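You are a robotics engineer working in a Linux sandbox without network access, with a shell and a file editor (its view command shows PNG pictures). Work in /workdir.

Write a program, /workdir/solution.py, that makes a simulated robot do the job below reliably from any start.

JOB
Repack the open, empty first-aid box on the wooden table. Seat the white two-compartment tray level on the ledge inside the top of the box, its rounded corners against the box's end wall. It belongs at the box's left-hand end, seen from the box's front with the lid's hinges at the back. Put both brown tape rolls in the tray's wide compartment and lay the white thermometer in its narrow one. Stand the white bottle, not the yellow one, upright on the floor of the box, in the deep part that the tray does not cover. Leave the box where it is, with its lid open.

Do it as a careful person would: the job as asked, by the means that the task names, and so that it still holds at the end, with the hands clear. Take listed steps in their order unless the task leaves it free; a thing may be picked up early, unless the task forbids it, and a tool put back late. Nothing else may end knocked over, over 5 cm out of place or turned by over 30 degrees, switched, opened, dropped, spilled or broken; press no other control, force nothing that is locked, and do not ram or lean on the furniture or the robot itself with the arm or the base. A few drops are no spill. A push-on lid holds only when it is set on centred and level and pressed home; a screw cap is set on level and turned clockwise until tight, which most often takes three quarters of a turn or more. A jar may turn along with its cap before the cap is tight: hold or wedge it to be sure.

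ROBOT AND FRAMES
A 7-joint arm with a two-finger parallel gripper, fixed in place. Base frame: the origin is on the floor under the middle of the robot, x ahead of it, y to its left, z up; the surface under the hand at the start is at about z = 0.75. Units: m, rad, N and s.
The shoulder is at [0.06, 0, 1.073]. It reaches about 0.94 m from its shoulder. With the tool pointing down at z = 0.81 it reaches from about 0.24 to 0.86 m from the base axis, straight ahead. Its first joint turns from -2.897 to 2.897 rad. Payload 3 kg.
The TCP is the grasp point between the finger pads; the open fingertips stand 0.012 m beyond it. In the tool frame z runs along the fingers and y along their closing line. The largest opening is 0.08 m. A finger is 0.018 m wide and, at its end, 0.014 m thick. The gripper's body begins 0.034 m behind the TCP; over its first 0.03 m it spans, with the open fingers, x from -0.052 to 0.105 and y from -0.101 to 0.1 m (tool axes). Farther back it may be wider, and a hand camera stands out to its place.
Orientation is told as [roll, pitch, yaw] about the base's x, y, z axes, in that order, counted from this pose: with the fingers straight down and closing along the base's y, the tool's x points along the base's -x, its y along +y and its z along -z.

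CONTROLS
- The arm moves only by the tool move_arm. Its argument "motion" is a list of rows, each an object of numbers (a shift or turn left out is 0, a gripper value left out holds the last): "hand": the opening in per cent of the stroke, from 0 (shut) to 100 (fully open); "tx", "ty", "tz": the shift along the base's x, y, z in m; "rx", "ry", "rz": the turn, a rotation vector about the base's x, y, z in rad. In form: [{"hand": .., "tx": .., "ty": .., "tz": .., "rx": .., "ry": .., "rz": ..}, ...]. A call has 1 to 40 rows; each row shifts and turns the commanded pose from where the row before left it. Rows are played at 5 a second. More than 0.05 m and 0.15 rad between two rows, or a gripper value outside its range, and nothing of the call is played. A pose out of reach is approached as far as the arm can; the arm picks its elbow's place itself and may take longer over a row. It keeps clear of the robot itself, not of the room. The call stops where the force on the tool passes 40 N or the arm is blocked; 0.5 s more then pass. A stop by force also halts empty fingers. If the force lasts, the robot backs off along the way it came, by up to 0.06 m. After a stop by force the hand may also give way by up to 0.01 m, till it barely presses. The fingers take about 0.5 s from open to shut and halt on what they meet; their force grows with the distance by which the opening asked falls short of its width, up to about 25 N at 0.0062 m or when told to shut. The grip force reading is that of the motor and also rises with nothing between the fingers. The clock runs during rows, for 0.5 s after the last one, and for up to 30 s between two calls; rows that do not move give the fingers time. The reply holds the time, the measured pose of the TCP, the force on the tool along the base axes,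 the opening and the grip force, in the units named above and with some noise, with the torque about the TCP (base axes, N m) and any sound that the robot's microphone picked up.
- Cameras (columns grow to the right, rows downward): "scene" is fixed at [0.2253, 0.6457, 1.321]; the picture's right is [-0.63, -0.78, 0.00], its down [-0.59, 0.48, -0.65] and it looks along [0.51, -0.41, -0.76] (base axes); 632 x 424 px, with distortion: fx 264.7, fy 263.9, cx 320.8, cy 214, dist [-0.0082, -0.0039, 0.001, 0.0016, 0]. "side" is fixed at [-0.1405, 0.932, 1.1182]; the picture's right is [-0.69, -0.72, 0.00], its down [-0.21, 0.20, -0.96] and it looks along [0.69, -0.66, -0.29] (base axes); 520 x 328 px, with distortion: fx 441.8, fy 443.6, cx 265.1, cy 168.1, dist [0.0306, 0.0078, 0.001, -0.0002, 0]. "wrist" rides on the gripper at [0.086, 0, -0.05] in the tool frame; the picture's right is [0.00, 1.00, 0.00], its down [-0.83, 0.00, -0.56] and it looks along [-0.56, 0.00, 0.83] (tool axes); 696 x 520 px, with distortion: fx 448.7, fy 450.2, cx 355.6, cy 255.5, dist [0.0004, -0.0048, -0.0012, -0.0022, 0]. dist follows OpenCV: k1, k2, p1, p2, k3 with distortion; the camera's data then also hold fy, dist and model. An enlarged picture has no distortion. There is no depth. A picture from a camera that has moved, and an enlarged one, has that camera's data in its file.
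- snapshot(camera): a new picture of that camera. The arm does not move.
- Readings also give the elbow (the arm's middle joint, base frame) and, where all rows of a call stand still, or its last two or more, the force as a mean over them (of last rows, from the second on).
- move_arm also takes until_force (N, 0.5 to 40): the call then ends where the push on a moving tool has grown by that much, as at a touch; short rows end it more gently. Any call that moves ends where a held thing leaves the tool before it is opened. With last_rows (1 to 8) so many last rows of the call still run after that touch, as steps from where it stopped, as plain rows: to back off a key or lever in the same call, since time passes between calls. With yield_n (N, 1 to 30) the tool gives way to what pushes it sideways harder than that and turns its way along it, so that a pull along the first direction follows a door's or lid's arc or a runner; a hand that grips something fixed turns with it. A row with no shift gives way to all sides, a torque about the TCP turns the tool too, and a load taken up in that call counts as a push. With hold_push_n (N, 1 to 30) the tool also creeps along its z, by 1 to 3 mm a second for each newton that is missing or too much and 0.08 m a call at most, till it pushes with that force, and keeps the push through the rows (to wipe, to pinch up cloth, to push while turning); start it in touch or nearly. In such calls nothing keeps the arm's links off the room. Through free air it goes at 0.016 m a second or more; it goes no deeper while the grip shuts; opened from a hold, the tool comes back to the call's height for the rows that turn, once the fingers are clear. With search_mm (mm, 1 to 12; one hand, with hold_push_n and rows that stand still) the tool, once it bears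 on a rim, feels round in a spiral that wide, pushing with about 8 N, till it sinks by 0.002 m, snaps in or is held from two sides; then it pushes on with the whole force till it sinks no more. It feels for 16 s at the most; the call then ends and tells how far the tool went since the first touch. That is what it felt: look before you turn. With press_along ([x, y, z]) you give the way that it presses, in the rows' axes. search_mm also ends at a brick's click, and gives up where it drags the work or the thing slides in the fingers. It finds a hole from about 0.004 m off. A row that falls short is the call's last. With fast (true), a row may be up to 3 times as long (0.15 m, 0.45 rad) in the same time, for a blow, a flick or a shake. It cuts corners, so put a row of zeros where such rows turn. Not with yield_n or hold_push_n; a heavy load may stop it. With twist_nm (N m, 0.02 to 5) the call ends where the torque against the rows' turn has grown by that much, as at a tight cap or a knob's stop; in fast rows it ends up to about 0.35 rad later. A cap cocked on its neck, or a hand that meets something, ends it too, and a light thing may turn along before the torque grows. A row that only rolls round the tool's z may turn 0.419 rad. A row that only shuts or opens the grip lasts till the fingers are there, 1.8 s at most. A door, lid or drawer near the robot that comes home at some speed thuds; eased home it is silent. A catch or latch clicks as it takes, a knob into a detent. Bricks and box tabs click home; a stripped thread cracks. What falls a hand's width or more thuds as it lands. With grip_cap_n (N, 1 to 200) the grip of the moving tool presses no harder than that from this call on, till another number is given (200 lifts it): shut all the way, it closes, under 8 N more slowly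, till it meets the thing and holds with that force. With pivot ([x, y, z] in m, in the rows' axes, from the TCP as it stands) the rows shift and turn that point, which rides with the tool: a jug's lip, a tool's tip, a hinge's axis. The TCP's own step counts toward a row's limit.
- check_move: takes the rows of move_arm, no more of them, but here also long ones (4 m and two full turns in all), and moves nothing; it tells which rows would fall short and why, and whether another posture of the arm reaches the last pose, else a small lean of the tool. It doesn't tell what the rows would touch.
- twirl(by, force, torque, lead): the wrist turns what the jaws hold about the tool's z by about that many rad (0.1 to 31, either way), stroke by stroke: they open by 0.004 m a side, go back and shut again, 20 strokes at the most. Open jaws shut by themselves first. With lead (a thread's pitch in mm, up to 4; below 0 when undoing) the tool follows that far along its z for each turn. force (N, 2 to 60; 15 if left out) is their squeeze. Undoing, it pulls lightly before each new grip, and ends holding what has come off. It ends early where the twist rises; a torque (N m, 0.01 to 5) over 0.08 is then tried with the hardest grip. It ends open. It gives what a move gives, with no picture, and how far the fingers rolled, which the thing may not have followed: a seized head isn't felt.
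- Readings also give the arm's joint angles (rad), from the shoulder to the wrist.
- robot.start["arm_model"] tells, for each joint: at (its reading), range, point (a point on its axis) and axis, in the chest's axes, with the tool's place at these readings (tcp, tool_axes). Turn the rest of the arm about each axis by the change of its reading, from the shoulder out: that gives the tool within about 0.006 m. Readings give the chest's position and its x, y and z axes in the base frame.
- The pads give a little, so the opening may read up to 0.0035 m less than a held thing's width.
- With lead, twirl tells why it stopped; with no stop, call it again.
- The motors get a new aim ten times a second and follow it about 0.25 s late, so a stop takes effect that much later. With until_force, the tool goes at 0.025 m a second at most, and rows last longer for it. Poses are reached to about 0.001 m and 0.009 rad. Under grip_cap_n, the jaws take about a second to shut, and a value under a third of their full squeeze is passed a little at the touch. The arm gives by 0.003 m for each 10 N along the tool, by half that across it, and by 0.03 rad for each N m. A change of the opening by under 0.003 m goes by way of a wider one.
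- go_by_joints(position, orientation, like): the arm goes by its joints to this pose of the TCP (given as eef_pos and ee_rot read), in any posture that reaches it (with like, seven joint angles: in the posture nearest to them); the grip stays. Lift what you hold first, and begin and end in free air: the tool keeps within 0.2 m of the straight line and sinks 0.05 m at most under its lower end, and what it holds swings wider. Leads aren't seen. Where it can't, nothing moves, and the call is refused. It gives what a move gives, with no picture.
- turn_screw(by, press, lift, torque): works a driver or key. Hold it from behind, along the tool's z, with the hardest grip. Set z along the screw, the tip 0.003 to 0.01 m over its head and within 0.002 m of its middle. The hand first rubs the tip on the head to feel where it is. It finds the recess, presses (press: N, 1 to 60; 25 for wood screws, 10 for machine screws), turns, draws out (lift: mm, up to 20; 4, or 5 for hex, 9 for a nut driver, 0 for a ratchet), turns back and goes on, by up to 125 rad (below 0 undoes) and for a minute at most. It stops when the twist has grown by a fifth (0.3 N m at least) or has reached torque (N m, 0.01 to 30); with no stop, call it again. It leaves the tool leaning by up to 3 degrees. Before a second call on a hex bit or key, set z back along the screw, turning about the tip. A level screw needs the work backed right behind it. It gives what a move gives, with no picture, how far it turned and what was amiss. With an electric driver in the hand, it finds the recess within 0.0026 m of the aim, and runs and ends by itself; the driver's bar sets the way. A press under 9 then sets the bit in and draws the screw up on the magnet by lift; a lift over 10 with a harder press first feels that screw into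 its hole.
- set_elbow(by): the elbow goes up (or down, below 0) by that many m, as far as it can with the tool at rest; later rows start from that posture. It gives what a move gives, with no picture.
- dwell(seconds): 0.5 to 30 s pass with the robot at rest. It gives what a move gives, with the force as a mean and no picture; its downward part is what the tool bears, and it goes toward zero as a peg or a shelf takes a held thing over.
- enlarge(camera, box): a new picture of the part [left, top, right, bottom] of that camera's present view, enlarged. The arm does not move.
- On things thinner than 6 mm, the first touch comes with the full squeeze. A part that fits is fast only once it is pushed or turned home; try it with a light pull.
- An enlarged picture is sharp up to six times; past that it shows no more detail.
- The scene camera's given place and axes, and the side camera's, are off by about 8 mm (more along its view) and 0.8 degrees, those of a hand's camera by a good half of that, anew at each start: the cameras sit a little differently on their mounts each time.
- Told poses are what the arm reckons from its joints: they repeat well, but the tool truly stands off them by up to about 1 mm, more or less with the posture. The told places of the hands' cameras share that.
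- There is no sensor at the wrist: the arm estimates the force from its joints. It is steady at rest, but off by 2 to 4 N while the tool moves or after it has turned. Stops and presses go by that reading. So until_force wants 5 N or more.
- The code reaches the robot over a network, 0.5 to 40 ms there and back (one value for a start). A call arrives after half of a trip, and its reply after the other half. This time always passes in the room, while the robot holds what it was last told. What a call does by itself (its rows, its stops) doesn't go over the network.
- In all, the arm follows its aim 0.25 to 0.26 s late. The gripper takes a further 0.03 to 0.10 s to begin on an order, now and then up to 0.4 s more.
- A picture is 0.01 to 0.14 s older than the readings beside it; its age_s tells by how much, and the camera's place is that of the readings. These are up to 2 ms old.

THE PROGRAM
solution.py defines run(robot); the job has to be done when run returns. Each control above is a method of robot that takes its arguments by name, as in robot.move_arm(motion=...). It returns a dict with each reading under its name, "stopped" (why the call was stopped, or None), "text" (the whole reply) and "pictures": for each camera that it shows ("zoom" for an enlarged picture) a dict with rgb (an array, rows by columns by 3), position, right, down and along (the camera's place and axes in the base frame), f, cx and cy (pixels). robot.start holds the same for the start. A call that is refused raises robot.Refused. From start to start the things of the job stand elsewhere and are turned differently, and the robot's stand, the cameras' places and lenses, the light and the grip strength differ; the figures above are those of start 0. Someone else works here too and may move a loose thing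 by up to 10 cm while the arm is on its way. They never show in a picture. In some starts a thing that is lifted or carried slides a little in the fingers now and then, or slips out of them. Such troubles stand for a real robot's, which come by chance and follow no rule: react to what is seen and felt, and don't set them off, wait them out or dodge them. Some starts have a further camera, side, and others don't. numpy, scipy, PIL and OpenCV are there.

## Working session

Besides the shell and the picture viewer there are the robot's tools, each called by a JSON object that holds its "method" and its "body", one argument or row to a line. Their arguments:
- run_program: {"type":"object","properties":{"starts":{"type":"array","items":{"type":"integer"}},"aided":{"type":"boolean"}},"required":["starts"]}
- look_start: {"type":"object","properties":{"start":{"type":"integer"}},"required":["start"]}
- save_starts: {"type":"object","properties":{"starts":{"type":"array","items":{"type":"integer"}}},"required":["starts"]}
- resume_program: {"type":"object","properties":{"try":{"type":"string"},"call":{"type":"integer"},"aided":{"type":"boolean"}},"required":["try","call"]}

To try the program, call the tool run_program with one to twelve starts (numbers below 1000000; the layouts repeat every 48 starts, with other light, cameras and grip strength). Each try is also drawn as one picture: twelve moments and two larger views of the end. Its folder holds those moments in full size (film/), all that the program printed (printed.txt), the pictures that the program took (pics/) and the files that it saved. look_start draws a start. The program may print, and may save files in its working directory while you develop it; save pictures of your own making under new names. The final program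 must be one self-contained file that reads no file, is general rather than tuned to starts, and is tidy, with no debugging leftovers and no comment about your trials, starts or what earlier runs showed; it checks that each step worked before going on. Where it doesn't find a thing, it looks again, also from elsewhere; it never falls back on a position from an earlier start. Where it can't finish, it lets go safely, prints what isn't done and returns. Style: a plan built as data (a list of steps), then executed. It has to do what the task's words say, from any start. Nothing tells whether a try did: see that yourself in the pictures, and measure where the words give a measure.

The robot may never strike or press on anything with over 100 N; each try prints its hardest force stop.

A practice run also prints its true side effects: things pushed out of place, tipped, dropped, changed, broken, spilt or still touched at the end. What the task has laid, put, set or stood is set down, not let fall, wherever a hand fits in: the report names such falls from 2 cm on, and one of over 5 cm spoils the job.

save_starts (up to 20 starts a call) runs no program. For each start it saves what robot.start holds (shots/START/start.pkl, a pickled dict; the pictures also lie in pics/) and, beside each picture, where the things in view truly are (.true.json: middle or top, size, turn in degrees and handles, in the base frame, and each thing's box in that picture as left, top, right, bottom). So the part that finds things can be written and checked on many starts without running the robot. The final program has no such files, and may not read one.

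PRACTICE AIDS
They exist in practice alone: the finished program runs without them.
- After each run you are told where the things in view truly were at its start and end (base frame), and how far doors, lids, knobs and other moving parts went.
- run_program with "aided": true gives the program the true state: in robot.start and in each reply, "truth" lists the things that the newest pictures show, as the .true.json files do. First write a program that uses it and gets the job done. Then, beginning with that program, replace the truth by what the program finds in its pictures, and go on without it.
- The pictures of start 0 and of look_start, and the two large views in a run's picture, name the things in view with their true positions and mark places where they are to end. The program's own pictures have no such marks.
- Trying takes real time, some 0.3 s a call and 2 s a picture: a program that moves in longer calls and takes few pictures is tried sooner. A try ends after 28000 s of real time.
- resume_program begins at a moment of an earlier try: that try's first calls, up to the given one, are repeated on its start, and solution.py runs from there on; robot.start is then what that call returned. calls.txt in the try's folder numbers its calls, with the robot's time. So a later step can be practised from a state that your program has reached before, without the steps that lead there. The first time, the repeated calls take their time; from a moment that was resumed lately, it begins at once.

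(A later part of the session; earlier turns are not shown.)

```bash
cd /workdir && cat src/50_scene.py src/60_handling.py
```

```text
# ---------------------------------------------------------------------------------------------
# The scene: what is known of the things, and the looking that it takes
# ---------------------------------------------------------------------------------------------

ABOVE_LID = TABLE_Z + 0.31
SURVEY_STEP, SURVEY_LIMIT = rad(35), 2.75
SURVEYS = [(0.31, 1.13, rad(-4)), (0.40, 1.12, rad(10)), (0.33, 1.09, rad(-16))]
LIKELY, FAIR, CREDIBLE, SURE = 0.25, 0.45, 0.55, 0.68
KINDS = {"box": "box", "tray": "tray", "first roll": "roll", "second roll": "roll",
         "thermometer": "thermometer", "bottle": "bottle"}


def over(holder, point, margin=0.0):
    """Whether a point lies over the box or the tray."""
    half = BOX_OUTER[:2] if holder.kind == "box" else TRAY_HALF
    return bool(np.all(abs(carry(inverse(holder.pose), point[None])[0, :2]) < np.add(half, margin)))


class Scene:
    def __init__(self, robot):
        self.arm = Arm(robot)
        self.lens = Lens(robot.start["pictures"]["wrist"], self.arm.pose, self.arm.width)
        self.things, self.table = {}, Table()
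        self.overview, self.surveys, self.calibrated = [], 0, False

    def knows(self, name):
        return name in self.things and bool(self.things[name].views)

    def room(self, *without):
        return Room([thing for thing in self.things.values() if thing not in without], self.table)

    def in_box(self, thing):
        return thing.kind != "box" and "box" in self.things and over(self.things["box"], thing.middle)

    def holders(self, thing):
        return [self.things[name] for name in ("box", "tray") if self.in_box(thing) and self.knows(name)]

    def snap(self):
        self.arm.rest()
        picture = self.arm.robot.snapshot(camera="wrist")["pictures"]["wrist"]
        return View(picture, self.lens, self.arm.width)

    def travel(self, end):
        self.arm.go(*route(self.arm, self.room(), end, hand_points(STROKE)[0]), opening=STROKE)
        self.arm.raise_elbow()

    def look(self, point, distance, yaw=None, lean=0.0):
        """A view of a point, as nearly from the wanted side as reach, room and the line of sight allow."""
        arm, options = self.arm, []
        yaw = arm.bearing(point) if yaw is None else yaw
        for turn, more_lean, farther in product(range(-165, 181, 15), (0, -10, 10, 20, 30), np.arange(0, 0.17, 0.04)):
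            tool = hand_pose((0, 0, 0), yaw + rad(turn), lean + rad(more_lean))
            tool[:3, 3] = point - carry(tool @ self.lens.seat, (distance + farther) * np.array([[0, -0.1, 1]]))[0]
            options.append((tool, abs(turn) / 30 + abs(more_lean) / 15 + farther / 0.05))
        poses, costs = unzipped(options)
        usable = (arm.slack(poses) > 0.03) & (self.knows("box") | (poses[:, 2, 3] > ABOVE_LID))
        usable[usable] = self.room().spare(poses[usable], hand_points(STROKE)[0]) > 0.03
        if not usable.any():
            raise Setback("no place to look from")
        poses, costs = poses[usable], costs[usable]
        sight = point + np.linspace(0.25, 0.9, 14)[:, None, None] * ((poses @ self.lens.seat)[:, :3, 3] - point)
        blocked = self.room().distance(sight.reshape(-1, 3)).reshape(14, -1).min(0) < 0.012
        self.travel(poses[np.argmin(costs + 3 * blocked)])
        return self.snap()

    def survey(self):
        """Sweep over the table to both its ends, each time from other places."""
        arm = self.arm
        radius, z, lean = SURVEYS[self.surveys % len(SURVEYS)]
        self.surveys += 1
        self.overview = []
        middle = arm.bearing(self.things["box"].middle if "box" in self.things else arm.pose[:3, 3])
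        for side, first in ((1, 0), (-1, 1)):
            for bearing in middle + side * SURVEY_STEP * np.arange(first, 6):
                if abs(bearing) > SURVEY_LIMIT:
                    break
                self.travel(hand_pose(arm.point_at(bearing, radius, z), bearing, lean))
                self.overview.append(self.snap())
                if np.array_split(self.overview[-1].shows("wood"), 4, 1)[::side][-1].mean() < 0.06:
                    break

    def plausible(self, name, thing, level=TABLE_Z):
        """Whether a find is neither another known thing nor in a place where nothing can rest at its level."""
        if thing.kind != "box" and self.in_box(thing) != (level > TABLE_Z):
            return False
        return all(np.linalg.norm(other.middle - thing.middle) > 0.028 for key, other in self.things.items()
                   if key != name and other.views and other.kind not in ("box", "tray"))

    def candidates(self, name):
        """What the overview shows that may be a thing, the likeliest first."""
        found = sorted((entry for view in self.overview for entry in find(view, KINDS[name])), key=lambda e: -e[0])
        kept = []
        for score, thing in found:
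            if score > LIKELY and self.plausible(name, thing) and all(
                    np.linalg.norm(thing.middle - other.middle) > 0.03 for _, other in kept):
                kept.append((score, thing))
        return kept[:3]

    def match(self, thing, view):
        return Edges(view, thing, self.holders(thing), self.in_box(thing)).match()

    def refit(self, thing, view, reach):
        """A copy of a thing, moved onto the edges in a view."""
        copy = replace(thing, views=[view])
        fit([(copy, [view])], reach, self.holders(thing), self.in_box(thing))
        return copy

    def levels(self, name, point):
        """The heights at which a thing may have come to rest near a point."""
        if name == "box" or not self.knows("box") or not over(self.things["box"], point, 0.12):
            return [TABLE_Z]
        if name == "tray":
            return [TABLE_Z]
        tray = [BOX_LEDGE + TRAY_FLOOR, BOX_LEDGE + TRAY_RIM] if self.in_box(self.things["tray"]) else []
        return TABLE_Z + np.array([0.0, BOX_FLOOR] + tray)

    def sight(self, name, view, guess, within=0.15):
        """Take a thing's pose from a view, at a guess or else near it; False if it does not show there."""
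        best = self.refit(guess, view, 0.006)
        score = self.match(best, view) * (likeness(view, best.kind, best.pose[None])[0] > 0.1)
        if (score < SURE or guess.fallen and not guess.views) and not guess.askew:
            for level in self.levels(name, guess.middle):
                holders = [self.things[key] for key in ("box", "tray") if level > TABLE_Z and self.knows(key)]
                for likely, thing in find(view, guess.kind, level, guess.middle, within, holders):
                    match = self.match(thing, view) - 0.05
                    if likely > LIKELY and match > score and self.plausible(name, thing, level):
                        best, score = thing, match
        if score < FAIR:
            return False
        if apart(best.pose, guess.pose) < 0.004 and np.linalg.norm(turn_between(best.pose, guess.pose)) < 0.05:
            joint = replace(best, views=guess.views[-5:] + [view])
            fit([(joint, joint.views)], 0.002, self.holders(best), self.in_box(best))
            best = joint if self.match(joint, view) > score - 0.15 else best
        self.note(name, best)
        return True

    def note(self, name, thing):
        known = self.things.setdefault(name, thing)
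        known.pose, known.views, known.askew = thing.pose, thing.views, thing.askew

    def sight_askew(self, name, views, guess):
        """Take a thing's pose from several views, however it lies near a guess; False if it does not show there."""
        holders = [self.things[key] for key in ("box", "tray") if key != name and self.knows(key)]
        best, score = None, CREDIBLE
        for turn, height in product((0, np.pi), (0.02, 0.075)):
            start = pose(*guess.pose[:2, 3], TABLE_Z + height, heading(guess.pose) + turn)
            found = find_askew(views, Thing(guess.kind, start), holders)
            match = min(Edges(view, found, holders).match() for view in views)
            if match > score:
                best, score = found, match
        if best is None:
            return False
        for level in TABLE_Z, TABLE_Z + BOX_LEDGE:
            if tilt(best.pose) < rad(2) and abs(best.pose[2, 3] - level) < 0.002:
                best = Thing(best.kind, pose(*best.pose[:2, 3], level, heading(best.pose)), views)
        self.note(name, best)
        return True

    def look_round(self, name, guess, distance, within):
        """Look for a thing at a guess, if need be from a second side."""
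        views = []
        for turn in (0, 100):
            views.append(self.look(guess.middle, distance, self.arm.bearing(guess.middle) + rad(turn)))
            if name != "tray" and self.sight(name, views[-1], guess, within):
                return True
        return name == "tray" and self.sight_askew(name, views, guess)

    def search(self, name):
        """Find a thing: round its last place, in the overview, and then in a new one."""
        lost = self.things.get(name)
        if lost is not None and self.look_round(name, lost, 0.36, 0.3):
            return
        candidates = [] if lost else self.candidates(name)
        if not candidates:
            self.survey()
        for score, thing in candidates or self.candidates(name):
            if score > SURE and name not in ("box", "tray"):
                self.note(name, thing)
                return
            if self.look_round(name, thing, 0.3, 0.05):
                return
        self.overview = []
        raise Setback(f"the {name} does not show")

    def calibrate(self, tray, looks, reach):
        """Fit the camera's seat and the tray to more views of it, from all sides; True if they all agree."""
        views = [self.look(tray.middle, distance, self.arm.bearing(tray.middle) + rad(turn)) for turn, distance in looks]
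        turned = Thing("tray", tray.pose @ pose(yaw=np.pi))
        fit([(tray, tray.views + views)], reach, lens=self.lens)
        fit([(turned, views)], reach)
        own, other = ([Edges(view, thing).match() for view in views] for thing in (tray, turned))
        tray.views += views
        if sum(other) > sum(own):
            tray.pose = turned.pose
            fit([(tray, tray.views)], reach, lens=self.lens)
        return min(Edges(view, tray).match() for view in views) > 0.8

    def look_into_box(self):
        """Bring the box, and all that is thought to be in it, up to date."""
        box = self.things["box"]
        view = self.look(carry(box.pose, np.array([[0, -0.01, 0.09]]))[0], 0.26, heading(box.pose) + np.pi / 2, rad(-10))
        inside, before = [name for name in KINDS if name in self.things and self.in_box(self.things[name])], box.pose
        if not self.sight("box", view, box):
            box.views = []
        for name in inside:
            thing = self.things[name]
            if apart(box.pose, before) > 0.002:
                thing.pose, thing.views = box.pose @ inverse(before) @ thing.pose, []
            if not self.sight(name, view, thing):
                thing.views = []

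    def map_table(self, views):
        for view in views:
            self.table.add(view, self.things.values())


# ---------------------------------------------------------------------------------------------
# Taking things up and setting them down
# ---------------------------------------------------------------------------------------------

NEAR, LOOSE, CARRYING_ROOM = 0.045, 0.015, 0.028
OVERTRAVEL, SLIDE_LIMIT, STOPPING_WAY = 0.002, 0.015, 0.05
OFF_WALL, PAST_WALL = 0.004, 0.0015


def holds(arm, grips):
    return max(grips.width - 0.004, 0.0008) < arm.width < grips.width + 0.003


def laden(arm, thing, move):
    """Points on the hand and on the thing in it, in the tool frame."""
    outline = np.vstack([evenly(part, 4 * len(part)) for part in SHAPES[thing.kind]] + SHAPES[thing.kind])
    return np.vstack([hand_points(arm.width)[0], carry(inverse(move.grip), outline)])


def check_unmoved(scene, thing, least):
    """Stop if the thing no longer shows where the fingers are going; returns the view."""
    view = scene.snap()
    seen = scene.refit(thing, view, 0.005)
    if len(Edges(view, thing).points) > 50 and (scene.match(seen, view) < least or apart(seen.pose, thing.pose) > 0.007):
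        raise Setback(f"the {thing.kind} has moved")
    return view


def check_unswung(scene, thermometer, move):
    """Stop if the thermometer's blue parts show that it has turned or slid between the pads."""
    near = move.view.covered(thermometer.parts, 25)
    before, now = (gaussian_filter1d((view.shows("blue") * near).sum(1), 30) for view in (move.view, scene.snap()))
    if np.minimum(before, now).sum() + 100 < 0.68 * (np.maximum(before, now).sum() + 100):
        raise Setback("the thermometer has shifted in the fingers")


def approach(scene, name, plan):
    """Come over a thing and see it from there; returns the move to make and how well the thing showed."""
    arm, thing = scene.arm, scene.things[name]
    move = plan(0.2)
    for _ in range(4):
        if move is None:
            break
        scene.travel(backed(move.start @ move.grip, RISES[thing.kind][0]))
        view = scene.snap()
        if not scene.sight(name, view, thing):
            break
        scene.map_table([view])
        move = plan(2.0)
        hover = None if move is None else backed(move.start @ move.grip, RISES[thing.kind][0])
        if move and apart(hover, arm.aim) < 0.015 and np.linalg.norm(turn_between(hover, arm.aim)) < 0.2:
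            return move, scene.match(thing, view)
    raise Setback(f"the {name} is not where it was")


def take(scene, thing, move, match):
    arm, grip = scene.arm, move.start @ move.grip
    arm.settle(backed(grip, NEAR))
    check_unmoved(scene, thing, 0.6 * match)
    arm.grip(move.grips.opening)
    if arm.feel_down(grip) > 0.003:
        raise Setback(f"the fingers met something at the {thing.kind}")
    move.view = check_unmoved(scene, thing, 0.5 * match)
    arm.grip(0.0, rows=2)
    if not holds(arm, move.grips):
        raise Setback(f"the fingers missed the {thing.kind}")
    aside = way_out(scene.room(thing), shifted(grip, z=LOOSE), laden(arm, thing, move))
    move.start, grip = shifted(move.start, *aside), shifted(grip, *aside)
    arm.go(*[shifted(grip, z=LOOSE)] * (2 if aside.any() else 0), shifted(grip, z=RISES[thing.kind][0]), row_shift=0.02)


def set_down(scene, thing, move, goal):
    """Carry the held thing to a pose and lower it till it rests; the tray then slides to the box's end wall."""
    arm, end = scene.arm, goal @ move.grip
    seating = thing.kind == "tray" and scene.in_box(Thing("tray", goal))
    aside = goal[:2, 0] * seating
    above = shifted(end, *OFF_WALL * aside, RISES[thing.kind][1])
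    arm.go(*route(arm, scene.room(thing), above, laden(arm, thing, move), CARRYING_ROOM))
    arm.raise_elbow()
    if thing.kind == "thermometer":
        check_unswung(scene, thing, move)
    arm.settle(shifted(end, *OFF_WALL * aside, NEAR))
    if not holds(arm, move.grips):
        raise Setback(f"the {thing.kind} slipped out")
    left = arm.feel_down(shifted(end, *OFF_WALL * aside, -OVERTRAVEL))
    if left > SLIDE_LIMIT:
        arm.follow([shifted(arm.pose, z=NEAR)])
        raise Setback(f"the {thing.kind} met something on its way down")
    if seating:
        arm.go(shifted(end, *OFF_WALL * aside, left), shifted(end, *-PAST_WALL * aside, left), row_shift=0.003)
        arm.feel_down(shifted(end, *-PAST_WALL * aside, -OVERTRAVEL))
    thing.pose, thing.askew, thing.fallen = goal, False, False
    if thing.kind == "thermometer" and scene.in_box(thing):
        thing.pose = pose(*goal[:2, 3], TABLE_Z + BOX_LEDGE + TRAY_FLOOR, heading(goal))


def lay_back(scene, thermometer, move):
    """Return the thermometer in an arc about its tip, which lays it flat however far it hangs from the pads."""
    arm, grip, room = scene.arm, move.start @ move.grip, scene.room(thermometer)
    length, body = THERMOMETER_TIP - move.grip[0, 3], laden(arm, thermometer, move)
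    arc = np.array([shifted(grip, *length * (1 - np.cos(angle)) * move.start[:2, 0], length * np.sin(angle))
                    for angle in rad(np.arange(0, 81, 10))])
    free = (arm.slack(shifted(arc, z=0.03)) > 0) & (room.spare(arc, body) > 0)
    arc = arc[:1 + np.cumprod(free[1:]).sum()][::-1]
    hanging = carry(inverse(arm.aim), arm.aim[None, :3, 3] - [0, 0, length])
    arm.go(*route(arm, room, shifted(arc[0], z=0.03), np.vstack([body, hanging]), CARRYING_ROOM))
    arm.follow(arc, row_shift=0.01, until_force=2 * TOUCH_N)


def let_go(scene, thing, move):
    """Open the fingers no wider than there is room for, and rise clear."""
    arm = scene.arm
    arm.grip(max(move.grips.release, min(arm.width + 0.006, STROKE)), rows=3)
    arm.follow([shifted(arm.aim, z=np.clip(ABOVE_LID - arm.aim[2, 3], 0, RISES[thing.kind][1]))], row_shift=0.02)


def transfer(scene, name, plan):
    """Take a thing to a goal. If that fails with the thing in hand, it is put back."""
    arm, thing = scene.arm, scene.things[name]
    move = None
    try:
        move, match = approach(scene, name, plan)
        take(scene, thing, move, match)
        set_down(scene, thing, move, move.goal)
    except Setback:
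        if move is not None and arm.opening == 0:
            put_back(scene, thing, move)
        raise
    finally:
        thing.views = []
        if move is not None:
            let_go(scene, thing, move)


def put_back(scene, thing, move):
    arm = scene.arm
    try:
        if holds(arm, move.grips):
            if thing.kind == "thermometer":
                lay_back(scene, thing, move)
            else:
                set_down(scene, thing, move, move.start)
            return
    except Setback:
        if holds(arm, move.grips):
            arm.feel_down(shifted(arm.pose, z=(move.start @ move.grip)[2, 3] - arm.pose[2, 3]))
    held = arm.pose @ inverse(move.grip)
    back = move.start[:2, 3] - held[:2, 3]
    thing.pose = pose(*held[:2, 3] + unit(back) * min(np.linalg.norm(back), STOPPING_WAY), TABLE_Z, heading(held))
    thing.askew, thing.fallen = False, True


def planner(scene, name, goals, without=()):
    """Plans a thing's move to one of its goals, from where it then is."""
    def plan(turn_cost):
        thing = scene.things[name]
        return best_move(scene.arm, scene.room(thing, *without), thing, grips_on(thing), goals(scene.things, thing), turn_cost)
    return plan


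def parking_planner(scene, name, goals=None):
    """Plans a thing's move to a bare place on the table: one that leads on to its goals, or else one out of the way."""
    arm, thing = scene.arm, scene.things[name]
    room = scene.room(thing)
    stops = parking_goals(arm, room, thing, 0.11 if goals is None else 0.05)
    if goals is not None:
        stops = leading_on(arm, room, thing, stops, goals(scene.things, thing))
    return lambda turn_cost: best_move(arm, room, thing, grips_on(thing, parking=True), stops, turn_cost)


def make_room(scene, name, goals):
    """Where no grip leads to the goal, park what is in the way, or the thing itself for another grip."""
    thing = scene.things[name]
    loose = [key for key in KINDS if key not in ("box", name) and scene.knows(key) and not scene.in_box(scene.things[key])]
    near = [key for key in loose if np.linalg.norm(scene.things[key].middle - thing.middle) < 0.2]
    in_way = [key for key in near if planner(scene, name, goals, [scene.things[key]])(0.2)]
    for key in [name] * (name == "thermometer") + in_way + [name] + near:
        plan = parking_planner(scene, key, goals if key == name else None)
        if plan(0.2):
            transfer(scene, key, plan)
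            scene.things[key].parked = True
            scene.search(key)
            return
    raise Setback(f"no grip on the {name}")
```

```bash
cd /workdir && cat src/70_plan.py src/30_arm.py
```

```text
# ---------------------------------------------------------------------------------------------
# Steps
# ---------------------------------------------------------------------------------------------

def find_tray(scene):
    """The tray also serves to calibrate the camera, at first from high up."""
    scene.survey()
    for _, tray in scene.candidates("tray"):
        tray.views = [view for view in scene.overview if len(Edges(view, tray).points) > 40]
        if scene.calibrate(tray, [(-90, 0.4), (90, 0.4)], 0.018):
            scene.things["tray"] = tray
            scene.overview += tray.views[-2:]
            return
        scene.lens.error = np.eye(4)
    raise Setback("the tray does not show")


def calibrate_closely(scene):
    if not scene.knows("tray"):
        scene.search("tray")
    tray = scene.things["tray"]
    if not scene.calibrate(tray, [(175, 0.26), (85, 0.26), (0, 0.22)], 0.008):
        tray.views = []
        raise Setback("the views of the tray disagree")
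    scene.calibrated = True
    scene.overview += tray.views[-3:]


def take_stock(scene):
    """Find the small things, note the yellow bottle as an obstacle, and map the rest of the table."""
    for name in KINDS:
        try:
            if not scene.knows(name):
                scene.search(name)
        except Setback as why:
            print(f"Setback: {why}.")
    view = max(scene.overview, key=lambda view: (view.shows("yellow") * view.free).sum(), default=None)
    if view is not None and (view.shows("yellow") * view.free).sum() > 200:
        pixel = np.median(np.argwhere(view.shows("yellow") * view.free > 0.5), 0)[None, ::-1]
        scene.things["yellow bottle"] = Thing("yellow bottle", pose(*view.on_level(pixel, TABLE_Z + 0.04)[0, :2], TABLE_Z))
    scene.map_table(scene.overview)
    scene.overview = []


def pack(name, goals, scene):
    """One go at getting a thing to its place; each starts from what has been seen last.

    What has fallen into its place is set down there anew, unless the fingers cannot get at it."""
    missing = [key for key in ("box", "tray", name) if not scene.knows(key)]
    if missing:
        scene.search(missing[0])
    elif planner(scene, name, goals)(0.2):
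        if name == "tray":
            scene.look_into_box()
        transfer(scene, name, planner(scene, name, goals))
        scene.look_into_box()
    elif scene.things[name].fallen:
        scene.things[name].fallen = False
    else:
        make_room(scene, name, goals)


def withdraw(scene):
    arm = scene.arm
    bearing = arm.bearing(arm.pose[:3, 3])
    scene.travel(hand_pose(arm.point_at(bearing, 0.42, ABOVE_LID + 0.03), bearing))


# ---------------------------------------------------------------------------------------------
# Checks
# ---------------------------------------------------------------------------------------------

def seen_in(scene, name, holder):
    """A thing as last seen, in the frame of the box or the tray; None if either is unknown or it has just fallen."""
    if scene.knows(name) and scene.knows(holder) and not scene.things[name].fallen:
        return Thing(KINDS[name], inverse(scene.things[holder].pose) @ scene.things[name].pose)
    return None


def tray_seated(scene):
    tray = seen_in(scene, "tray", "box")
    return tray is not None and (apart(tray.pose, pose(SEAT_X, 0, BOX_LEDGE)) < 0.004 and tilt(tray.pose) < rad(3)
                                 and abs(heading(tray.pose)) < rad(4))


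def in_compartment(name, left, right, scene):
    thing = seen_in(scene, name, "tray")
    if thing is None:
        return False
    low, high = thing.points.min(0), thing.points.max(0)
    return bool(left - 0.002 < low[0] and high[0] < right + 0.002 and max(-low[1], high[1]) < TRAY_HALF[1] + 0.001
                and abs(low[2] - TRAY_FLOOR) < 0.005)


def bottle_stands(scene):
    bottle = seen_in(scene, "bottle", "box")
    return bottle is not None and bool(bottle.upright and SEAT_X + TRAY_HALF[0] < bottle.middle[0] < BOX_WELL[0]
                                       and abs(bottle.middle[1]) < BOX_WELL[1] and bottle.pose[2, 3] < 0.01)


def hand_clear(scene):
    return scene.arm.pose[2, 3] > ABOVE_LID and scene.arm.radius(scene.arm.pose[:3, 3]) < 0.45


# ---------------------------------------------------------------------------------------------
# The plan
# ---------------------------------------------------------------------------------------------

@dataclass
class Step:
    """An action is repeated till its check holds; a vital step that stays undone ends the job."""
    text: str
    action: Callable
    check: Callable
    vital: bool = False
    goes: int = 3


def packing(text, name, goals, check, vital=False):
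    return Step(text, partial(pack, name, goals), check, vital, goes=12)


PREPARATION = [
    Step("find the tray", find_tray, lambda scene: "tray" in scene.things, vital=True),
    Step("find the box", lambda scene: scene.search("box"), lambda scene: scene.knows("box"), vital=True),
    Step("calibrate the camera", calibrate_closely, lambda scene: scene.calibrated, vital=True),
    Step("take stock of the table", take_stock, lambda scene: scene.table.bare.any()),
]
PACKING = [
    packing("seat the tray at the box's left end", "tray", seat_goals, tray_seated, vital=True),
    packing("put the first roll in the wide compartment", "first roll", roll_goals,
            partial(in_compartment, "first roll", -TRAY_HALF[0], DIVIDER_X)),
    packing("put the second roll in the wide compartment", "second roll", roll_goals,
            partial(in_compartment, "second roll", -TRAY_HALF[0], DIVIDER_X)),
    packing("lay the thermometer in the narrow compartment", "thermometer", thermometer_goals,
            partial(in_compartment, "thermometer", DIVIDER_X, TRAY_HALF[0])),
    packing("stand the white bottle in the deep part of the box", "bottle", bottle_goals, bottle_stands),
]
LEAVING = Step("take the hand clear", withdraw, hand_clear)


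def execute(scene, step):
    for _ in range(step.goes):
        if step.check(scene):
            break
        try:
            step.action(scene)
        except (Setback, scene.arm.robot.Refused) as why:
            print(f"Setback: {why}.")
    return step.check(scene)


def run(robot):
    scene = Scene(robot)
    for step in PREPARATION + PACKING + PACKING:
        if not execute(scene, step) and step.vital:
            break
    execute(scene, LEAVING)
    undone = [step.text for step in PACKING + [LEAVING] if not step.check(scene)]
    print("Not done: " + "; ".join(undone) + "." if undone else "The box is packed.")
# ---------------------------------------------------------------------------------------------
# The arm
# ---------------------------------------------------------------------------------------------

STROKE = 0.08
ROW_SHIFT, ROW_TURN, ROWS_PER_CALL = 0.04, 0.13, 40
STRAIGHT_ELBOW, FOREARM_KINK = 0.467, 0.212
TOUCH_N = 7.0


class Arm:
    """Moves the tool by poses, and knows which poses are in easy reach with the elbow up."""

    def __init__(self, robot):
        self.robot = robot
        self.reading = robot.start
        model = robot.start["arm_model"]
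        joints = np.array(model["point"])
        tool_z = np.array(model["tool_axes"])[2]
        self.shoulder = joints[1] + robot.start["chest position"]
        self.upper = np.linalg.norm(joints[3] - joints[1])
        self.fore = np.linalg.norm(joints[4] - joints[3])
        self.tool_length = (model["tcp"] - joints[4]) @ tool_z
        self.tool_offset = np.linalg.norm(np.cross(model["tcp"] - joints[4], tool_z))
        self.roll_range = model["range"][6]
        self.aim = self.pose
        self.opening = STROKE

    @property
    def pose(self):
        result = pose(*self.reading["eef_pos"], *self.reading["ee_rot"][::-1])
        result[:3, :3] = result[:3, :3] @ TOOL_DOWN
        return result

    @property
    def width(self):
        return self.reading["grip_width"]

    def bearing(self, point):
        return np.arctan2(point[..., 1] - self.shoulder[1], point[..., 0] - self.shoulder[0])

    def radius(self, point):
        return np.linalg.norm(point[..., :2] - self.shoulder[:2], axis=-1)

    def point_at(self, bearing, radius, z):
        return np.r_[self.shoulder[:2] + radius * np.array([np.cos(bearing), np.sin(bearing)]), z]

    def slack(self, poses):
        """How far, in rad, the joints stay from an awkward posture; negative is out of reach."""
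        along = poses[..., :3, 2]
        flange = poses[..., :3, 3] - self.tool_length * along - self.shoulder
        forearm = unit(flange * [1, 1, 0])
        for _ in range(8):
            offset = unit(forearm - along * np.sum(forearm * along, -1, keepdims=True))
            wrist = flange - self.tool_offset * offset
            span, out = np.linalg.norm(wrist, axis=-1), np.linalg.norm(wrist[..., :2], axis=-1)
            cosine = (span ** 2 - self.upper ** 2 - self.fore ** 2) / (2 * self.upper * self.fore)
            bend = np.arccos(np.clip(cosine, -1, 1))
            pitch = (np.arctan2(wrist[..., 2], out) - FOREARM_KINK
                     - np.arctan2(self.upper * np.sin(bend), self.fore + self.upper * np.cos(bend)))
            forearm = unit(wrist * [1, 1, 0]) * np.cos(pitch)[..., None] + np.sin(pitch)[..., None] * [0, 0, 1]
        elbow = STRAIGHT_ELBOW + bend - 10 * np.maximum(cosine - 1, 0)
        wrist_bend = np.arccos(np.clip(np.sum(forearm * along, -1), -1, 1))
        outward = np.sum(unit(np.cross(offset, along)) * unit(np.cross([0, 0, 1], wrist)), -1)
        roll = wrapped(np.arctan2(np.sum(offset * poses[..., :3, 1], -1), -np.sum(offset * poses[..., :3, 0], -1)),
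                       np.mean(self.roll_range))
        return np.min([elbow - 0.72, 2.97 - elbow, wrist_bend - 0.25, outward - 0.2, 5 * (out - 0.14),
                       roll - self.roll_range[0] - 0.15, self.roll_range[1] - 0.15 - roll], axis=0)

    def play(self, rows, **options):
        """Play rows; True if all of them were played in full."""
        for first in range(0, len(rows), ROWS_PER_CALL):
            self.reading = self.robot.move_arm(motion=rows[first:first + ROWS_PER_CALL], **options)
            if self.reading["stopped"] or "out of reach" in self.reading["text"]:
                self.aim = self.pose
                return False
        return True

    def follow(self, path, row_shift=ROW_SHIFT, opening=None, **options):
        """Go through the poses of a path; True if the tool got to its end."""
        rows = []
        for target in path:
            step = np.r_[target[:3, 3] - self.aim[:3, 3], turn_between(self.aim, target)]
            count = int(np.ceil(max(np.linalg.norm(step[:3]) / row_shift, np.linalg.norm(step[3:]) / ROW_TURN, 1e-6)))
            rows += [dict(zip(("tx", "ty", "tz", "rx", "ry", "rz"), (step / count).tolist())) for _ in range(count)]
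            self.aim = target
        if opening is not None:
            self.opening = opening
            rows[0]["hand"] = 100 * opening / STROKE
        arrived = self.play(rows, **options) and apart(self.pose, path[-1]) < 0.008
        self.aim = self.aim if arrived else self.pose
        return arrived

    def go(self, *path, **options):
        if not self.follow(path, **options):
            raise Setback(f"the arm was held up ({self.reading['stopped'] or 'out of reach'})")

    def settle(self, target, tolerance=0.0007):
        """Go to a pose, and take out what the arm falls short by."""
        self.go(target, row_shift=0.02)
        for _ in range(3):
            if apart(self.pose, target) < tolerance and np.linalg.norm(turn_between(self.pose, target)) < 0.005:
                break
            self.aim = self.pose
            self.go(target)

    def feel_down(self, target, force=TOUCH_N):
        """Go gently down to a pose; returns how far above it the tool met something, twice if early."""
        left = np.inf
        for _ in range(3):
            self.follow([target], row_shift=0.005, until_force=force)
            before, left = left, self.pose[2, 3] - target[2, 3]
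            if left < 0.005 or before - left < 0.0015:
                break
            self.follow([shifted(self.pose, z=0.003)])
        return left

    def grip(self, opening, rows=1):
        self.opening = opening
        self.play([{"hand": 100 * opening / STROKE}] * rows)

    def rest(self, seconds=0.5):
        self.reading = self.robot.dwell(seconds=seconds)

    def raise_elbow(self):
        """Bring the elbow back over the line from shoulder to wrist where it has drifted aside."""
        elbow = np.array(self.reading["elbow"]) - self.shoulder
        wrist = self.pose[:3, 3] - self.tool_length * self.pose[:3, 2] - self.shoulder
        if abs(elbow @ unit(np.cross([0, 0, 1], wrist))) > 0.07:
            self.reading = self.robot.set_elbow(by=0.3)
            self.aim = self.pose
```

```bash
cd /workdir && cat src/40_planner.py
```

```text
# ---------------------------------------------------------------------------------------------
# Room: what is in the hand's way, as distances to things that reach down to the table
# ---------------------------------------------------------------------------------------------

CLUTTER_HEIGHT, MAP_HALF, MAP_CELL = 0.03, 1.1, 0.004
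NORMALS = np.array([(np.cos(a) * np.cos(e), np.sin(a) * np.cos(e), np.sin(e))
                    for e, count in ((0, 24), (rad(25), 12), (rad(90), 1))
                    for a in np.linspace(0, 2 * np.pi, count, endpoint=False)], np.float32)


def outside_rounded(points, half_x, half_y, radius):
    """Signed level distance to a rounded rectangle."""
    dx, dy = abs(points[:, 0]) - half_x + radius, abs(points[:, 1]) - half_y + radius
    return np.hypot(np.maximum(dx, 0), np.maximum(dy, 0)) + np.minimum(np.maximum(dx, dy), 0) - radius


def box_distance(points):
    z = points[:, 2]
    lug = outside_rounded(points - [0, -0.088, 0], 0.031, 0.006, 0.001)
    outer = np.minimum(outside_rounded(points, *BOX_OUTER), lug)
    wall = np.max([outer, -outside_rounded(points, *BOX_OPENING), z - BOX_RIM], 0)
    ledge = np.max([outer, -outside_rounded(points, *BOX_WELL), z - BOX_LEDGE], 0)
    lid = (HINGE_Y - points[:, 1]) * np.cos(LID_SLOPE) + np.clip(z - BOX_RIM, 0, 0.17) * np.sin(LID_SLOPE)
    return np.min([wall, ledge, np.maximum(outer, z - BOX_FLOOR), lid], 0)


def tray_distance(points):
    outer = outside_rounded(points, *TRAY_HALF, np.where(points[:, 0] < 0, *TRAY_CORNERS))
    wall = np.minimum(-outer - TRAY_WALL, abs(points[:, 0] - DIVIDER_X) - TRAY_WALL / 2)
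    return np.maximum(outer, np.minimum(np.maximum(wall, points[:, 2] - TRAY_RIM), points[:, 2] - TRAY_FLOOR))


def thing_distance(thing, points):
    if thing.kind == "box":
        return box_distance(carry(inverse(thing.pose), points))
    if thing.kind == "tray" and tilt(thing.pose) < rad(30):
        return tray_distance(carry(inverse(thing.pose), points))
    result = np.full(len(points), 0.1)
    near = np.linalg.norm(points[:, :2] - thing.middle[:2], axis=1) < 0.17
    heights = points[near].astype(np.float32) @ NORMALS.T
    for part in thing.parts:
        result[near] = np.minimum(result[near], (heights - (part @ NORMALS.T).max(0)).max(1))
    return result


class Room:
    def __init__(self, things, table=None):
        self.things, self.table = things, table

    def distance(self, points):
        result = np.full(len(points), 0.1)
        for thing in self.things:
            result = np.minimum(result, thing_distance(thing, points))
        return result

    def spare(self, poses, points, needs=0.0):
        """The least room to spare of the points, in each of the poses."""
        result = [(self.distance(carry(chunk, points).reshape(-1, 3)).reshape(len(chunk), -1) - needs).min(1)
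                  for chunk in np.array_split(poses, len(poses) // 100 + 1) if len(chunk)]
        return np.concatenate(result) if result else np.zeros(0)

    def crowding(self, poses, points):
        """How near, from 0 to 1, the points come to the clutter on the table, in each of the poses."""
        points = carry(poses, points)
        spare = np.maximum(self.table.to_clutter(points), points[..., 2] - TABLE_Z - CLUTTER_HEIGHT)
        return ramp(spare.min(1), 0.012, 0.0)


class Table:
    """A map of where the table top has shown bare, and where only something unknown has shown."""

    def __init__(self):
        ticks = np.arange(-MAP_HALF, MAP_HALF, MAP_CELL)
        self.cells = block(ticks, ticks, (TABLE_Z,)).reshape(len(ticks), len(ticks), 3)
        self.seen, self.bare = (np.zeros(self.cells.shape[:2], bool) for _ in range(2))

    def add(self, view, things):
        pixels = np.array([view.project(row) for row in self.cells])
        hidden = view.covered([part for thing in things for part in thing.parts], 5)
        self.seen |= view.at(view.free & ~hidden, pixels)
        self.bare |= view.at(view.free & (view.shows("wood") > 0.5), pixels)

    def _distance(self, clear, points):
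        cells = np.clip((points[..., :2] + MAP_HALF) / MAP_CELL + 0.5, 0, len(clear) - 1).astype(int)
        return MAP_CELL * cv2.distanceTransform(clear.astype(np.uint8), cv2.DIST_L2, 5)[cells[..., 0], cells[..., 1]]

    def to_clutter(self, points):
        return self._distance(self.bare | ~self.seen, points)

    def bare_round(self, points):
        return self._distance(self.bare, points)


# ---------------------------------------------------------------------------------------------
# Paths
# ---------------------------------------------------------------------------------------------

TURNING_RADIUS = 0.6


def swing(arm, start, end):
    """Poses from start to end that go round the shoulder and roll the wrist the way it can go."""
    def polar(frame):
        point = frame[:3, 3]
        lean = Rotation.align_vectors([frame[:3, 2]], [[0, 0, -1]])[0]
        yaw = heading(lean.inv().as_matrix() @ frame[:3, :3] @ TOOL_DOWN)
        own_lean = Rotation.from_euler("z", -yaw).apply(lean.as_rotvec())
        return np.r_[arm.bearing(point), arm.radius(point), point[2],
                     wrapped(yaw - arm.bearing(point), -np.mean(arm.roll_range)), own_lean]

    def framed(state):
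        result = pose(*arm.point_at(*state[:3]), state[0] + state[3]) @ twist(np.r_[0, 0, 0, state[4:]])
        result[:3, :3] = result[:3, :3] @ TOOL_DOWN
        return result

    first, last = polar(start), polar(end)
    last[0] = wrapped(last[0], first[0])
    states = [first, last]
    if abs(last[0] - first[0]) > 0.2 or abs(last[3] - first[3]) > 0.5:
        states[1:1] = [np.r_[s[0], min(s[1], TURNING_RADIUS), s[2:]] for s in (first, last)]
    path = []
    for a, b in zip(states, states[1:]):
        d = b - a
        length = np.linalg.norm([d[0] * max(a[1], b[1]), d[1], d[2]])
        count = int(np.ceil(max(length / 0.035, np.hypot(d[0] + d[3], np.linalg.norm(d[4:])) / 0.12)))
        path += [a + d * k / count for k in range(count)]
    return np.array([start] + [framed(state) for state in path[1:]] + [end])


def lifted(room, path, body, margin):
    """The path, raised where the points of body would not pass over everything."""
    lift = np.zeros(len(path))
    tight = np.ones(len(path), bool)
    while tight.any():
        tight[tight] = room.spare(shifted(path[tight], z=lift[tight]), body) < margin
        tight &= path[:, 2, 3] + lift < TABLE_Z + 0.3
        lift[tight] += 0.01
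    along = np.r_[0, np.cumsum(np.linalg.norm(np.diff(path[:, :2, 3], axis=0), axis=1))]
    needed = np.where(lift > 0, path[:, 2, 3] + lift, 0)
    ramps = np.max(needed - 0.7 * np.maximum(abs(along - along[:, None]) - 0.04, 0), 1)
    return shifted(path, z=np.maximum(ramps - path[:, 2, 3], 0))


def eased(arm, path):
    """The path, with the poses that are awkward to reach moved toward the shoulder or away from it."""
    offsets = np.array(sorted(np.arange(-0.25, 0.2501, 0.01), key=abs))
    path = path.copy()
    for k in range(1, len(path) - 1):
        bearing, radius = arm.bearing(path[k, :3, 3]), arm.radius(path[k, :3, 3])
        usable = offsets[radius + offsets <= max(radius, TURNING_RADIUS + 0.05) + 1e-6]
        options = shifted(np.repeat(path[k:k + 1], len(usable), 0), usable * np.cos(bearing), usable * np.sin(bearing))
        path[k] = options[np.argmax(np.minimum(arm.slack(options), -0.03))]
    return path


def route(arm, room, end, body, margin=0.02):
    """A path to a pose that is in reach all the way and keeps the points of body clear."""
    path = lifted(room, swing(arm, arm.aim, end), body, margin)
    path = lifted(room, eased(arm, path), body, margin)
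    if room.spare(path[1:-1], body).min(initial=1) < 0:
        raise Setback("no clear way")
    rises, sinks = apart(path[0], arm.aim) > 0.001, apart(path[-1], end) > 0.001
    return [path[0]] * 2 * int(rises) + list(path[1:]) + [path[-1], end] * int(sinks)


def way_out(room, tool, body):
    """The least level shift that takes the points of body out from under the box's rim."""
    shifts = lathe(*[(radius, 0.0) for radius in np.arange(0, 0.041, 0.005)])[::2]
    spare = room.spare(shifted(np.repeat(tool[None], len(shifts), 0), *shifts.T), body)
    return shifts[np.argmax(np.minimum(spare, 0.008) - 0.3 * np.linalg.norm(shifts, axis=1))]


# ---------------------------------------------------------------------------------------------
# Grips
# ---------------------------------------------------------------------------------------------

@dataclass
class Choices:
    poses: np.ndarray
    costs: np.ndarray


@dataclass
class Grips(Choices):
    """Poses of the tool in a thing's frame, with the thing's width there and the openings to use."""
    width: float
    opening: float
    release: float


def unzipped(options):
    return np.array([o[0] for o in options]).reshape(-1, 4, 4), np.array([o[1] for o in options], float)


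def spins(frame, cost=0.0):
    """The poses of a round thing that look the same."""
    return [(frame @ pose(yaw=rad(yaw)), cost) for yaw in range(0, 360, 15)]


def tip_depth(lean):
    """How far below the TCP the fingertips reach when they lean by so many degrees."""
    return 0.012 * np.cos(rad(lean)) + 0.009 * np.sin(rad(abs(lean)))


def tray_grips(any_wall, off_centre):
    """In line with its middle, so that it hangs level; only two walls will do inside the box."""
    walls = [(DIVIDER_X, 0.0, 90, 0.0), (TRAY_HALF[0] - 0.001, 0.0, 90, 1.0)]
    if off_centre:
        walls += [(x, side * y, yaw, cost + 200 * y) for x, _, yaw, cost in walls
                  for y in (0.015, 0.03, 0.045, 0.06) for side in (-1, 1)]
    if any_wall:
        walls += [(0.001 - TRAY_HALF[0], 0.0, 90, 1.0)] + [(0.003, s * (TRAY_HALF[1] - 0.001), 0, 1.5) for s in (-1, 1)]
    options = [(hand_pose((x, y, 0.024), rad(yaw + flip), rad(lean)), cost + abs(lean) / 16)
               for (x, y, yaw, cost), flip, lean in product(walls, (0, 180), range(-32, 33, 4))]
    return Grips(*unzipped(options), TRAY_WALL, 0.022, 0.010)


def roll_grips(upright):
    """Across the roll, whether it stands or lies on its side."""
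    height, level = (0.023, 0) if upright else (ROLL_HEIGHT / 2, 90)
    options = [(hand_pose((0, 0, height), 0, rad(side * level + lean)), abs(lean) / 16)
               for side, lean in product((1,) if upright else (1, -1), range(-40, 41, 8))]
    return Grips(*unzipped(options), 2 * ROLL_RADIUS, 0.054, 0.040)


def bottle_grips(upright):
    """On the cap, with the fingertips just clear of the shoulder; a fallen bottle takes a slanting grip."""
    leans = range(-30, 31, 6) if upright else [side * lean for side in (-1, 1) for lean in range(36, 91, 6)]
    options = [(hand_pose((0, 0, 0.093 + tip_depth(lean)), 0, rad(lean)), abs(lean) / 16) for lean in leans]
    return Grips(*unzipped(options), 2 * CAP_RADIUS, 0.05, 0.046)


def thermometer_grips(upright, anywhere):
    """At its back end, so that its tip can be put down in the tray; the middle does only for parking it.

    Where it lies on its edge, the pads keep off its button."""
    places = ((-0.052, -0.046, -0.04) if upright else (-0.036,)) + (-0.025, -0.01) * anywhere
    options = []
    for x, flip, lean in product(places, (0, 180), (-24, -15, -8, 0, 8, 15, 24)):
        grip = hand_pose((x, 0, (0.0012 if upright else 0.005) + tip_depth(lean)), rad(flip), rad(lean))
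        cost = 150 * abs(x + (0.02 if anywhere else 0.04)) + abs(lean) / 8
        options.append((inverse(RESTS["thermometer"][not upright]) @ grip, cost))
    width = 2 * THERMOMETER_HALF if upright else THERMOMETER_HEIGHT
    return Grips(*unzipped(options), width, 0.036, width + 0.0074)


def grips_on(thing, parking=False):
    if thing.kind == "tray":
        return tray_grips(any_wall=parking, off_centre=thing.parked or thing.askew)
    if thing.kind == "thermometer":
        return thermometer_grips(thing.upright, anywhere=parking)
    return {"roll": roll_grips, "bottle": bottle_grips}[thing.kind](thing.upright)


# ---------------------------------------------------------------------------------------------
# Goals
# ---------------------------------------------------------------------------------------------

def resting(thing):
    """How a thing is set down: the tray and the bottle upright, the others as they lie now."""
    return RESTS[thing.kind][thing.kind in ("roll", "thermometer") and not thing.upright]


def seat_goals(things, _):
    return Choices(*unzipped([(things["box"].pose @ pose(SEAT_X, 0, BOX_LEDGE), 0.0)]))


def roll_goals(things, roll):
    """Places along the middle of the wide compartment; the first roll leaves room in front for the second."""
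    tray = things["tray"]
    others = [thing for thing in things.values() if thing.kind == "roll" and thing is not roll and thing.views
              and np.linalg.norm(thing.middle[:2] - tray.middle[:2]) < 0.09]
    options = []
    for y in np.arange(-0.048, 0.0481, 0.006):
        goal = tray.pose @ pose(WIDE_X, y, TRAY_FLOOR)
        gap = min((np.linalg.norm(goal[:2, 3] - other.middle[:2]) for other in others), default=1) - 2 * ROLL_RADIUS
        if gap > 0.002 + 0.004 * sum(not thing.upright for thing in others + [roll]):
            options += spins(goal, 2 * np.exp(-gap / 0.005) + 10 * abs(y) if others else 120 * abs(y - 0.018))
    poses, costs = unzipped(options)
    return Choices(poses @ resting(roll), costs)


def thermometer_goals(things, thermometer):
    """The fingers do not fit into the narrow compartment, so the tip is put down and the held end stays above."""
    options = []
    for yaw, slope, gap in product((-90, 90), (12, 15, 18, 21), (0.0, 0.003, 0.007)):
        goal = pose(NARROW_X, 0.005 * np.sign(yaw), 0, rad(yaw), rad(slope)) @ resting(thermometer)
        rise = TRAY_FLOOR + gap - carry(goal, np.vstack(SHAPES["thermometer"]))[:, 2].min()
        options.append((things["tray"].pose @ shifted(goal, z=rise), 200 * rise + 100 * gap))
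    return Choices(*unzipped(options))


def bottle_goals(things, _):
    options = []
    for x, y in product((0.046, 0.058, 0.068), (-0.028, -0.014, 0.0)):
        options += spins(things["box"].pose @ pose(x, y, BOX_FLOOR), 30 * np.hypot(x - 0.058, y))
    return Choices(*unzipped(options))


def parking_goals(arm, room, thing, wanted_gap):
    """Bare places on the table, near the thing and away from all others."""
    radius = np.linalg.norm(np.vstack(SHAPES[thing.kind])[:, :2], axis=1).max()
    spots = room.table.cells[::4, ::4].reshape(-1, 3)
    spots = spots[(abs(arm.radius(spots) - 0.54) < 0.2) & (room.table.bare_round(spots) > radius + 0.01)]
    others = np.vstack([other.points[::3, :2] for other in room.things])
    gaps = np.linalg.norm(spots[:, None, :2] - others, axis=2).min(1) - radius
    costs = 8 * np.linalg.norm(spots[:, :2] - thing.middle[:2], axis=1) + 60 * np.maximum(wanted_gap - gaps, 0)
    chosen = []
    for k in np.argsort(costs):
        if len(chosen) < 8 and gaps[k] > 0.02 and all(np.linalg.norm(spots[k] - spots[j]) > 0.04 for j in chosen):
            chosen.append(k)
    poses, costs = unzipped([option for k in chosen for option in spins(pose(*spots[k]), costs[k])[::2]])
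    return Choices(poses @ resting(thing), costs)


# ---------------------------------------------------------------------------------------------
# Choosing
# ---------------------------------------------------------------------------------------------

# How high above the grip the hand comes in at a thing's start, and at its goal.
RISES = {"tray": (0.13, 0.07), "roll": (0.1, 0.07), "thermometer": (0.1, 0.07), "bottle": (0.08, 0.125)}


@dataclass
class Move:
    """A thing's poses before and after, the grip that takes it from one to the other, and the view at that grip."""
    start: np.ndarray
    goal: np.ndarray
    grip: np.ndarray
    grips: Grips
    view: object = None


def pose_costs(arm, room, poses, opening, rise):
    """What speaks against coming down to each pose of the tool; infinite without reach or room."""
    points, needs = hand_points(opening)
    slack = np.minimum(arm.slack(poses), arm.slack(backed(poses, rise)))
    lowest = (poses[:, 2, :3] @ points.T + poses[:, 2, 3:] - needs).min(1) + 0.001
    spare = np.where((slack > 0) & (lowest > TABLE_Z), 0.1, -1.0)
    for height in np.linspace(0, rise, 4):
        usable = spare > 0
        spare[usable] = np.minimum(spare[usable], room.spare(backed(poses[usable], height), points, needs))
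    costs = np.where(spare > 0, 2 * np.exp(-abs(slack) / 0.15) + 3 * np.exp(-abs(spare) / 0.004), np.inf)
    costs[spare > 0] += 6 * room.crowding(poses[spare > 0], points)
    return costs


def best_ends(arm, room, ends, grips, opening, rise, turn_cost=0.0):
    """For each grip, the best of a thing's poses at one end of its way, and what that costs."""
    poses = (ends.poses[None] @ grips[:, None]).reshape(-1, 4, 4)
    turns = np.linalg.norm(poses[:, :3, :3] - arm.aim[:3, :3], axis=(1, 2))
    costs = (pose_costs(arm, room, poses, opening, rise) + turn_cost * turns).reshape(len(grips), -1) + ends.costs
    return ends.poses[costs.argmin(1)], costs.min(1)


def leading_on(arm, room, thing, stops, goals):
    """Those stops from which a thing can be taken on to a goal, with the cost of that added."""
    (rise, rise_at_goal), grips = RISES[thing.kind], grips_on(Thing(thing.kind, resting(thing)))
    if not len(stops.poses) or not len(goals.poses):
        return stops
    onward = grips.costs + best_ends(arm, room, goals, grips.poses, grips.release, rise_at_goal)[1]
    usable = np.isfinite(onward)
    if not usable.any():
        return stops
    poses = (stops.poses[:, None] @ grips.poses[usable]).reshape(-1, 4, 4)
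    costs = (pose_costs(arm, room, poses, grips.opening, rise).reshape(len(stops.poses), -1) + onward[usable]).min(1)
    return Choices(stops.poses[np.isfinite(costs)], (stops.costs + costs)[np.isfinite(costs)])


def best_move(arm, room, thing, grips, goals, turn_cost=0.2):
    """The easiest way to take a thing to one of its goals with one grip, or None."""
    rise, rise_at_goal = RISES[thing.kind]
    same = spins(thing.pose)[::1 if thing.upright else 12] if thing.kind in ROUND else [(thing.pose, 0.0)]
    starts, costs = best_ends(arm, room, Choices(*unzipped(same)), grips.poses, grips.opening, rise, turn_cost)
    usable = np.flatnonzero(np.isfinite(costs))
    if not len(usable) or not len(goals.poses):
        return None
    ends, more = best_ends(arm, room, goals, grips.poses[usable], grips.release, rise_at_goal)
    costs = (costs + grips.costs)[usable] + more
    best = costs.argmin()
    return Move(starts[usable[best]], ends[best], grips.poses[usable[best]], grips) if np.isfinite(costs[best]) else None
```

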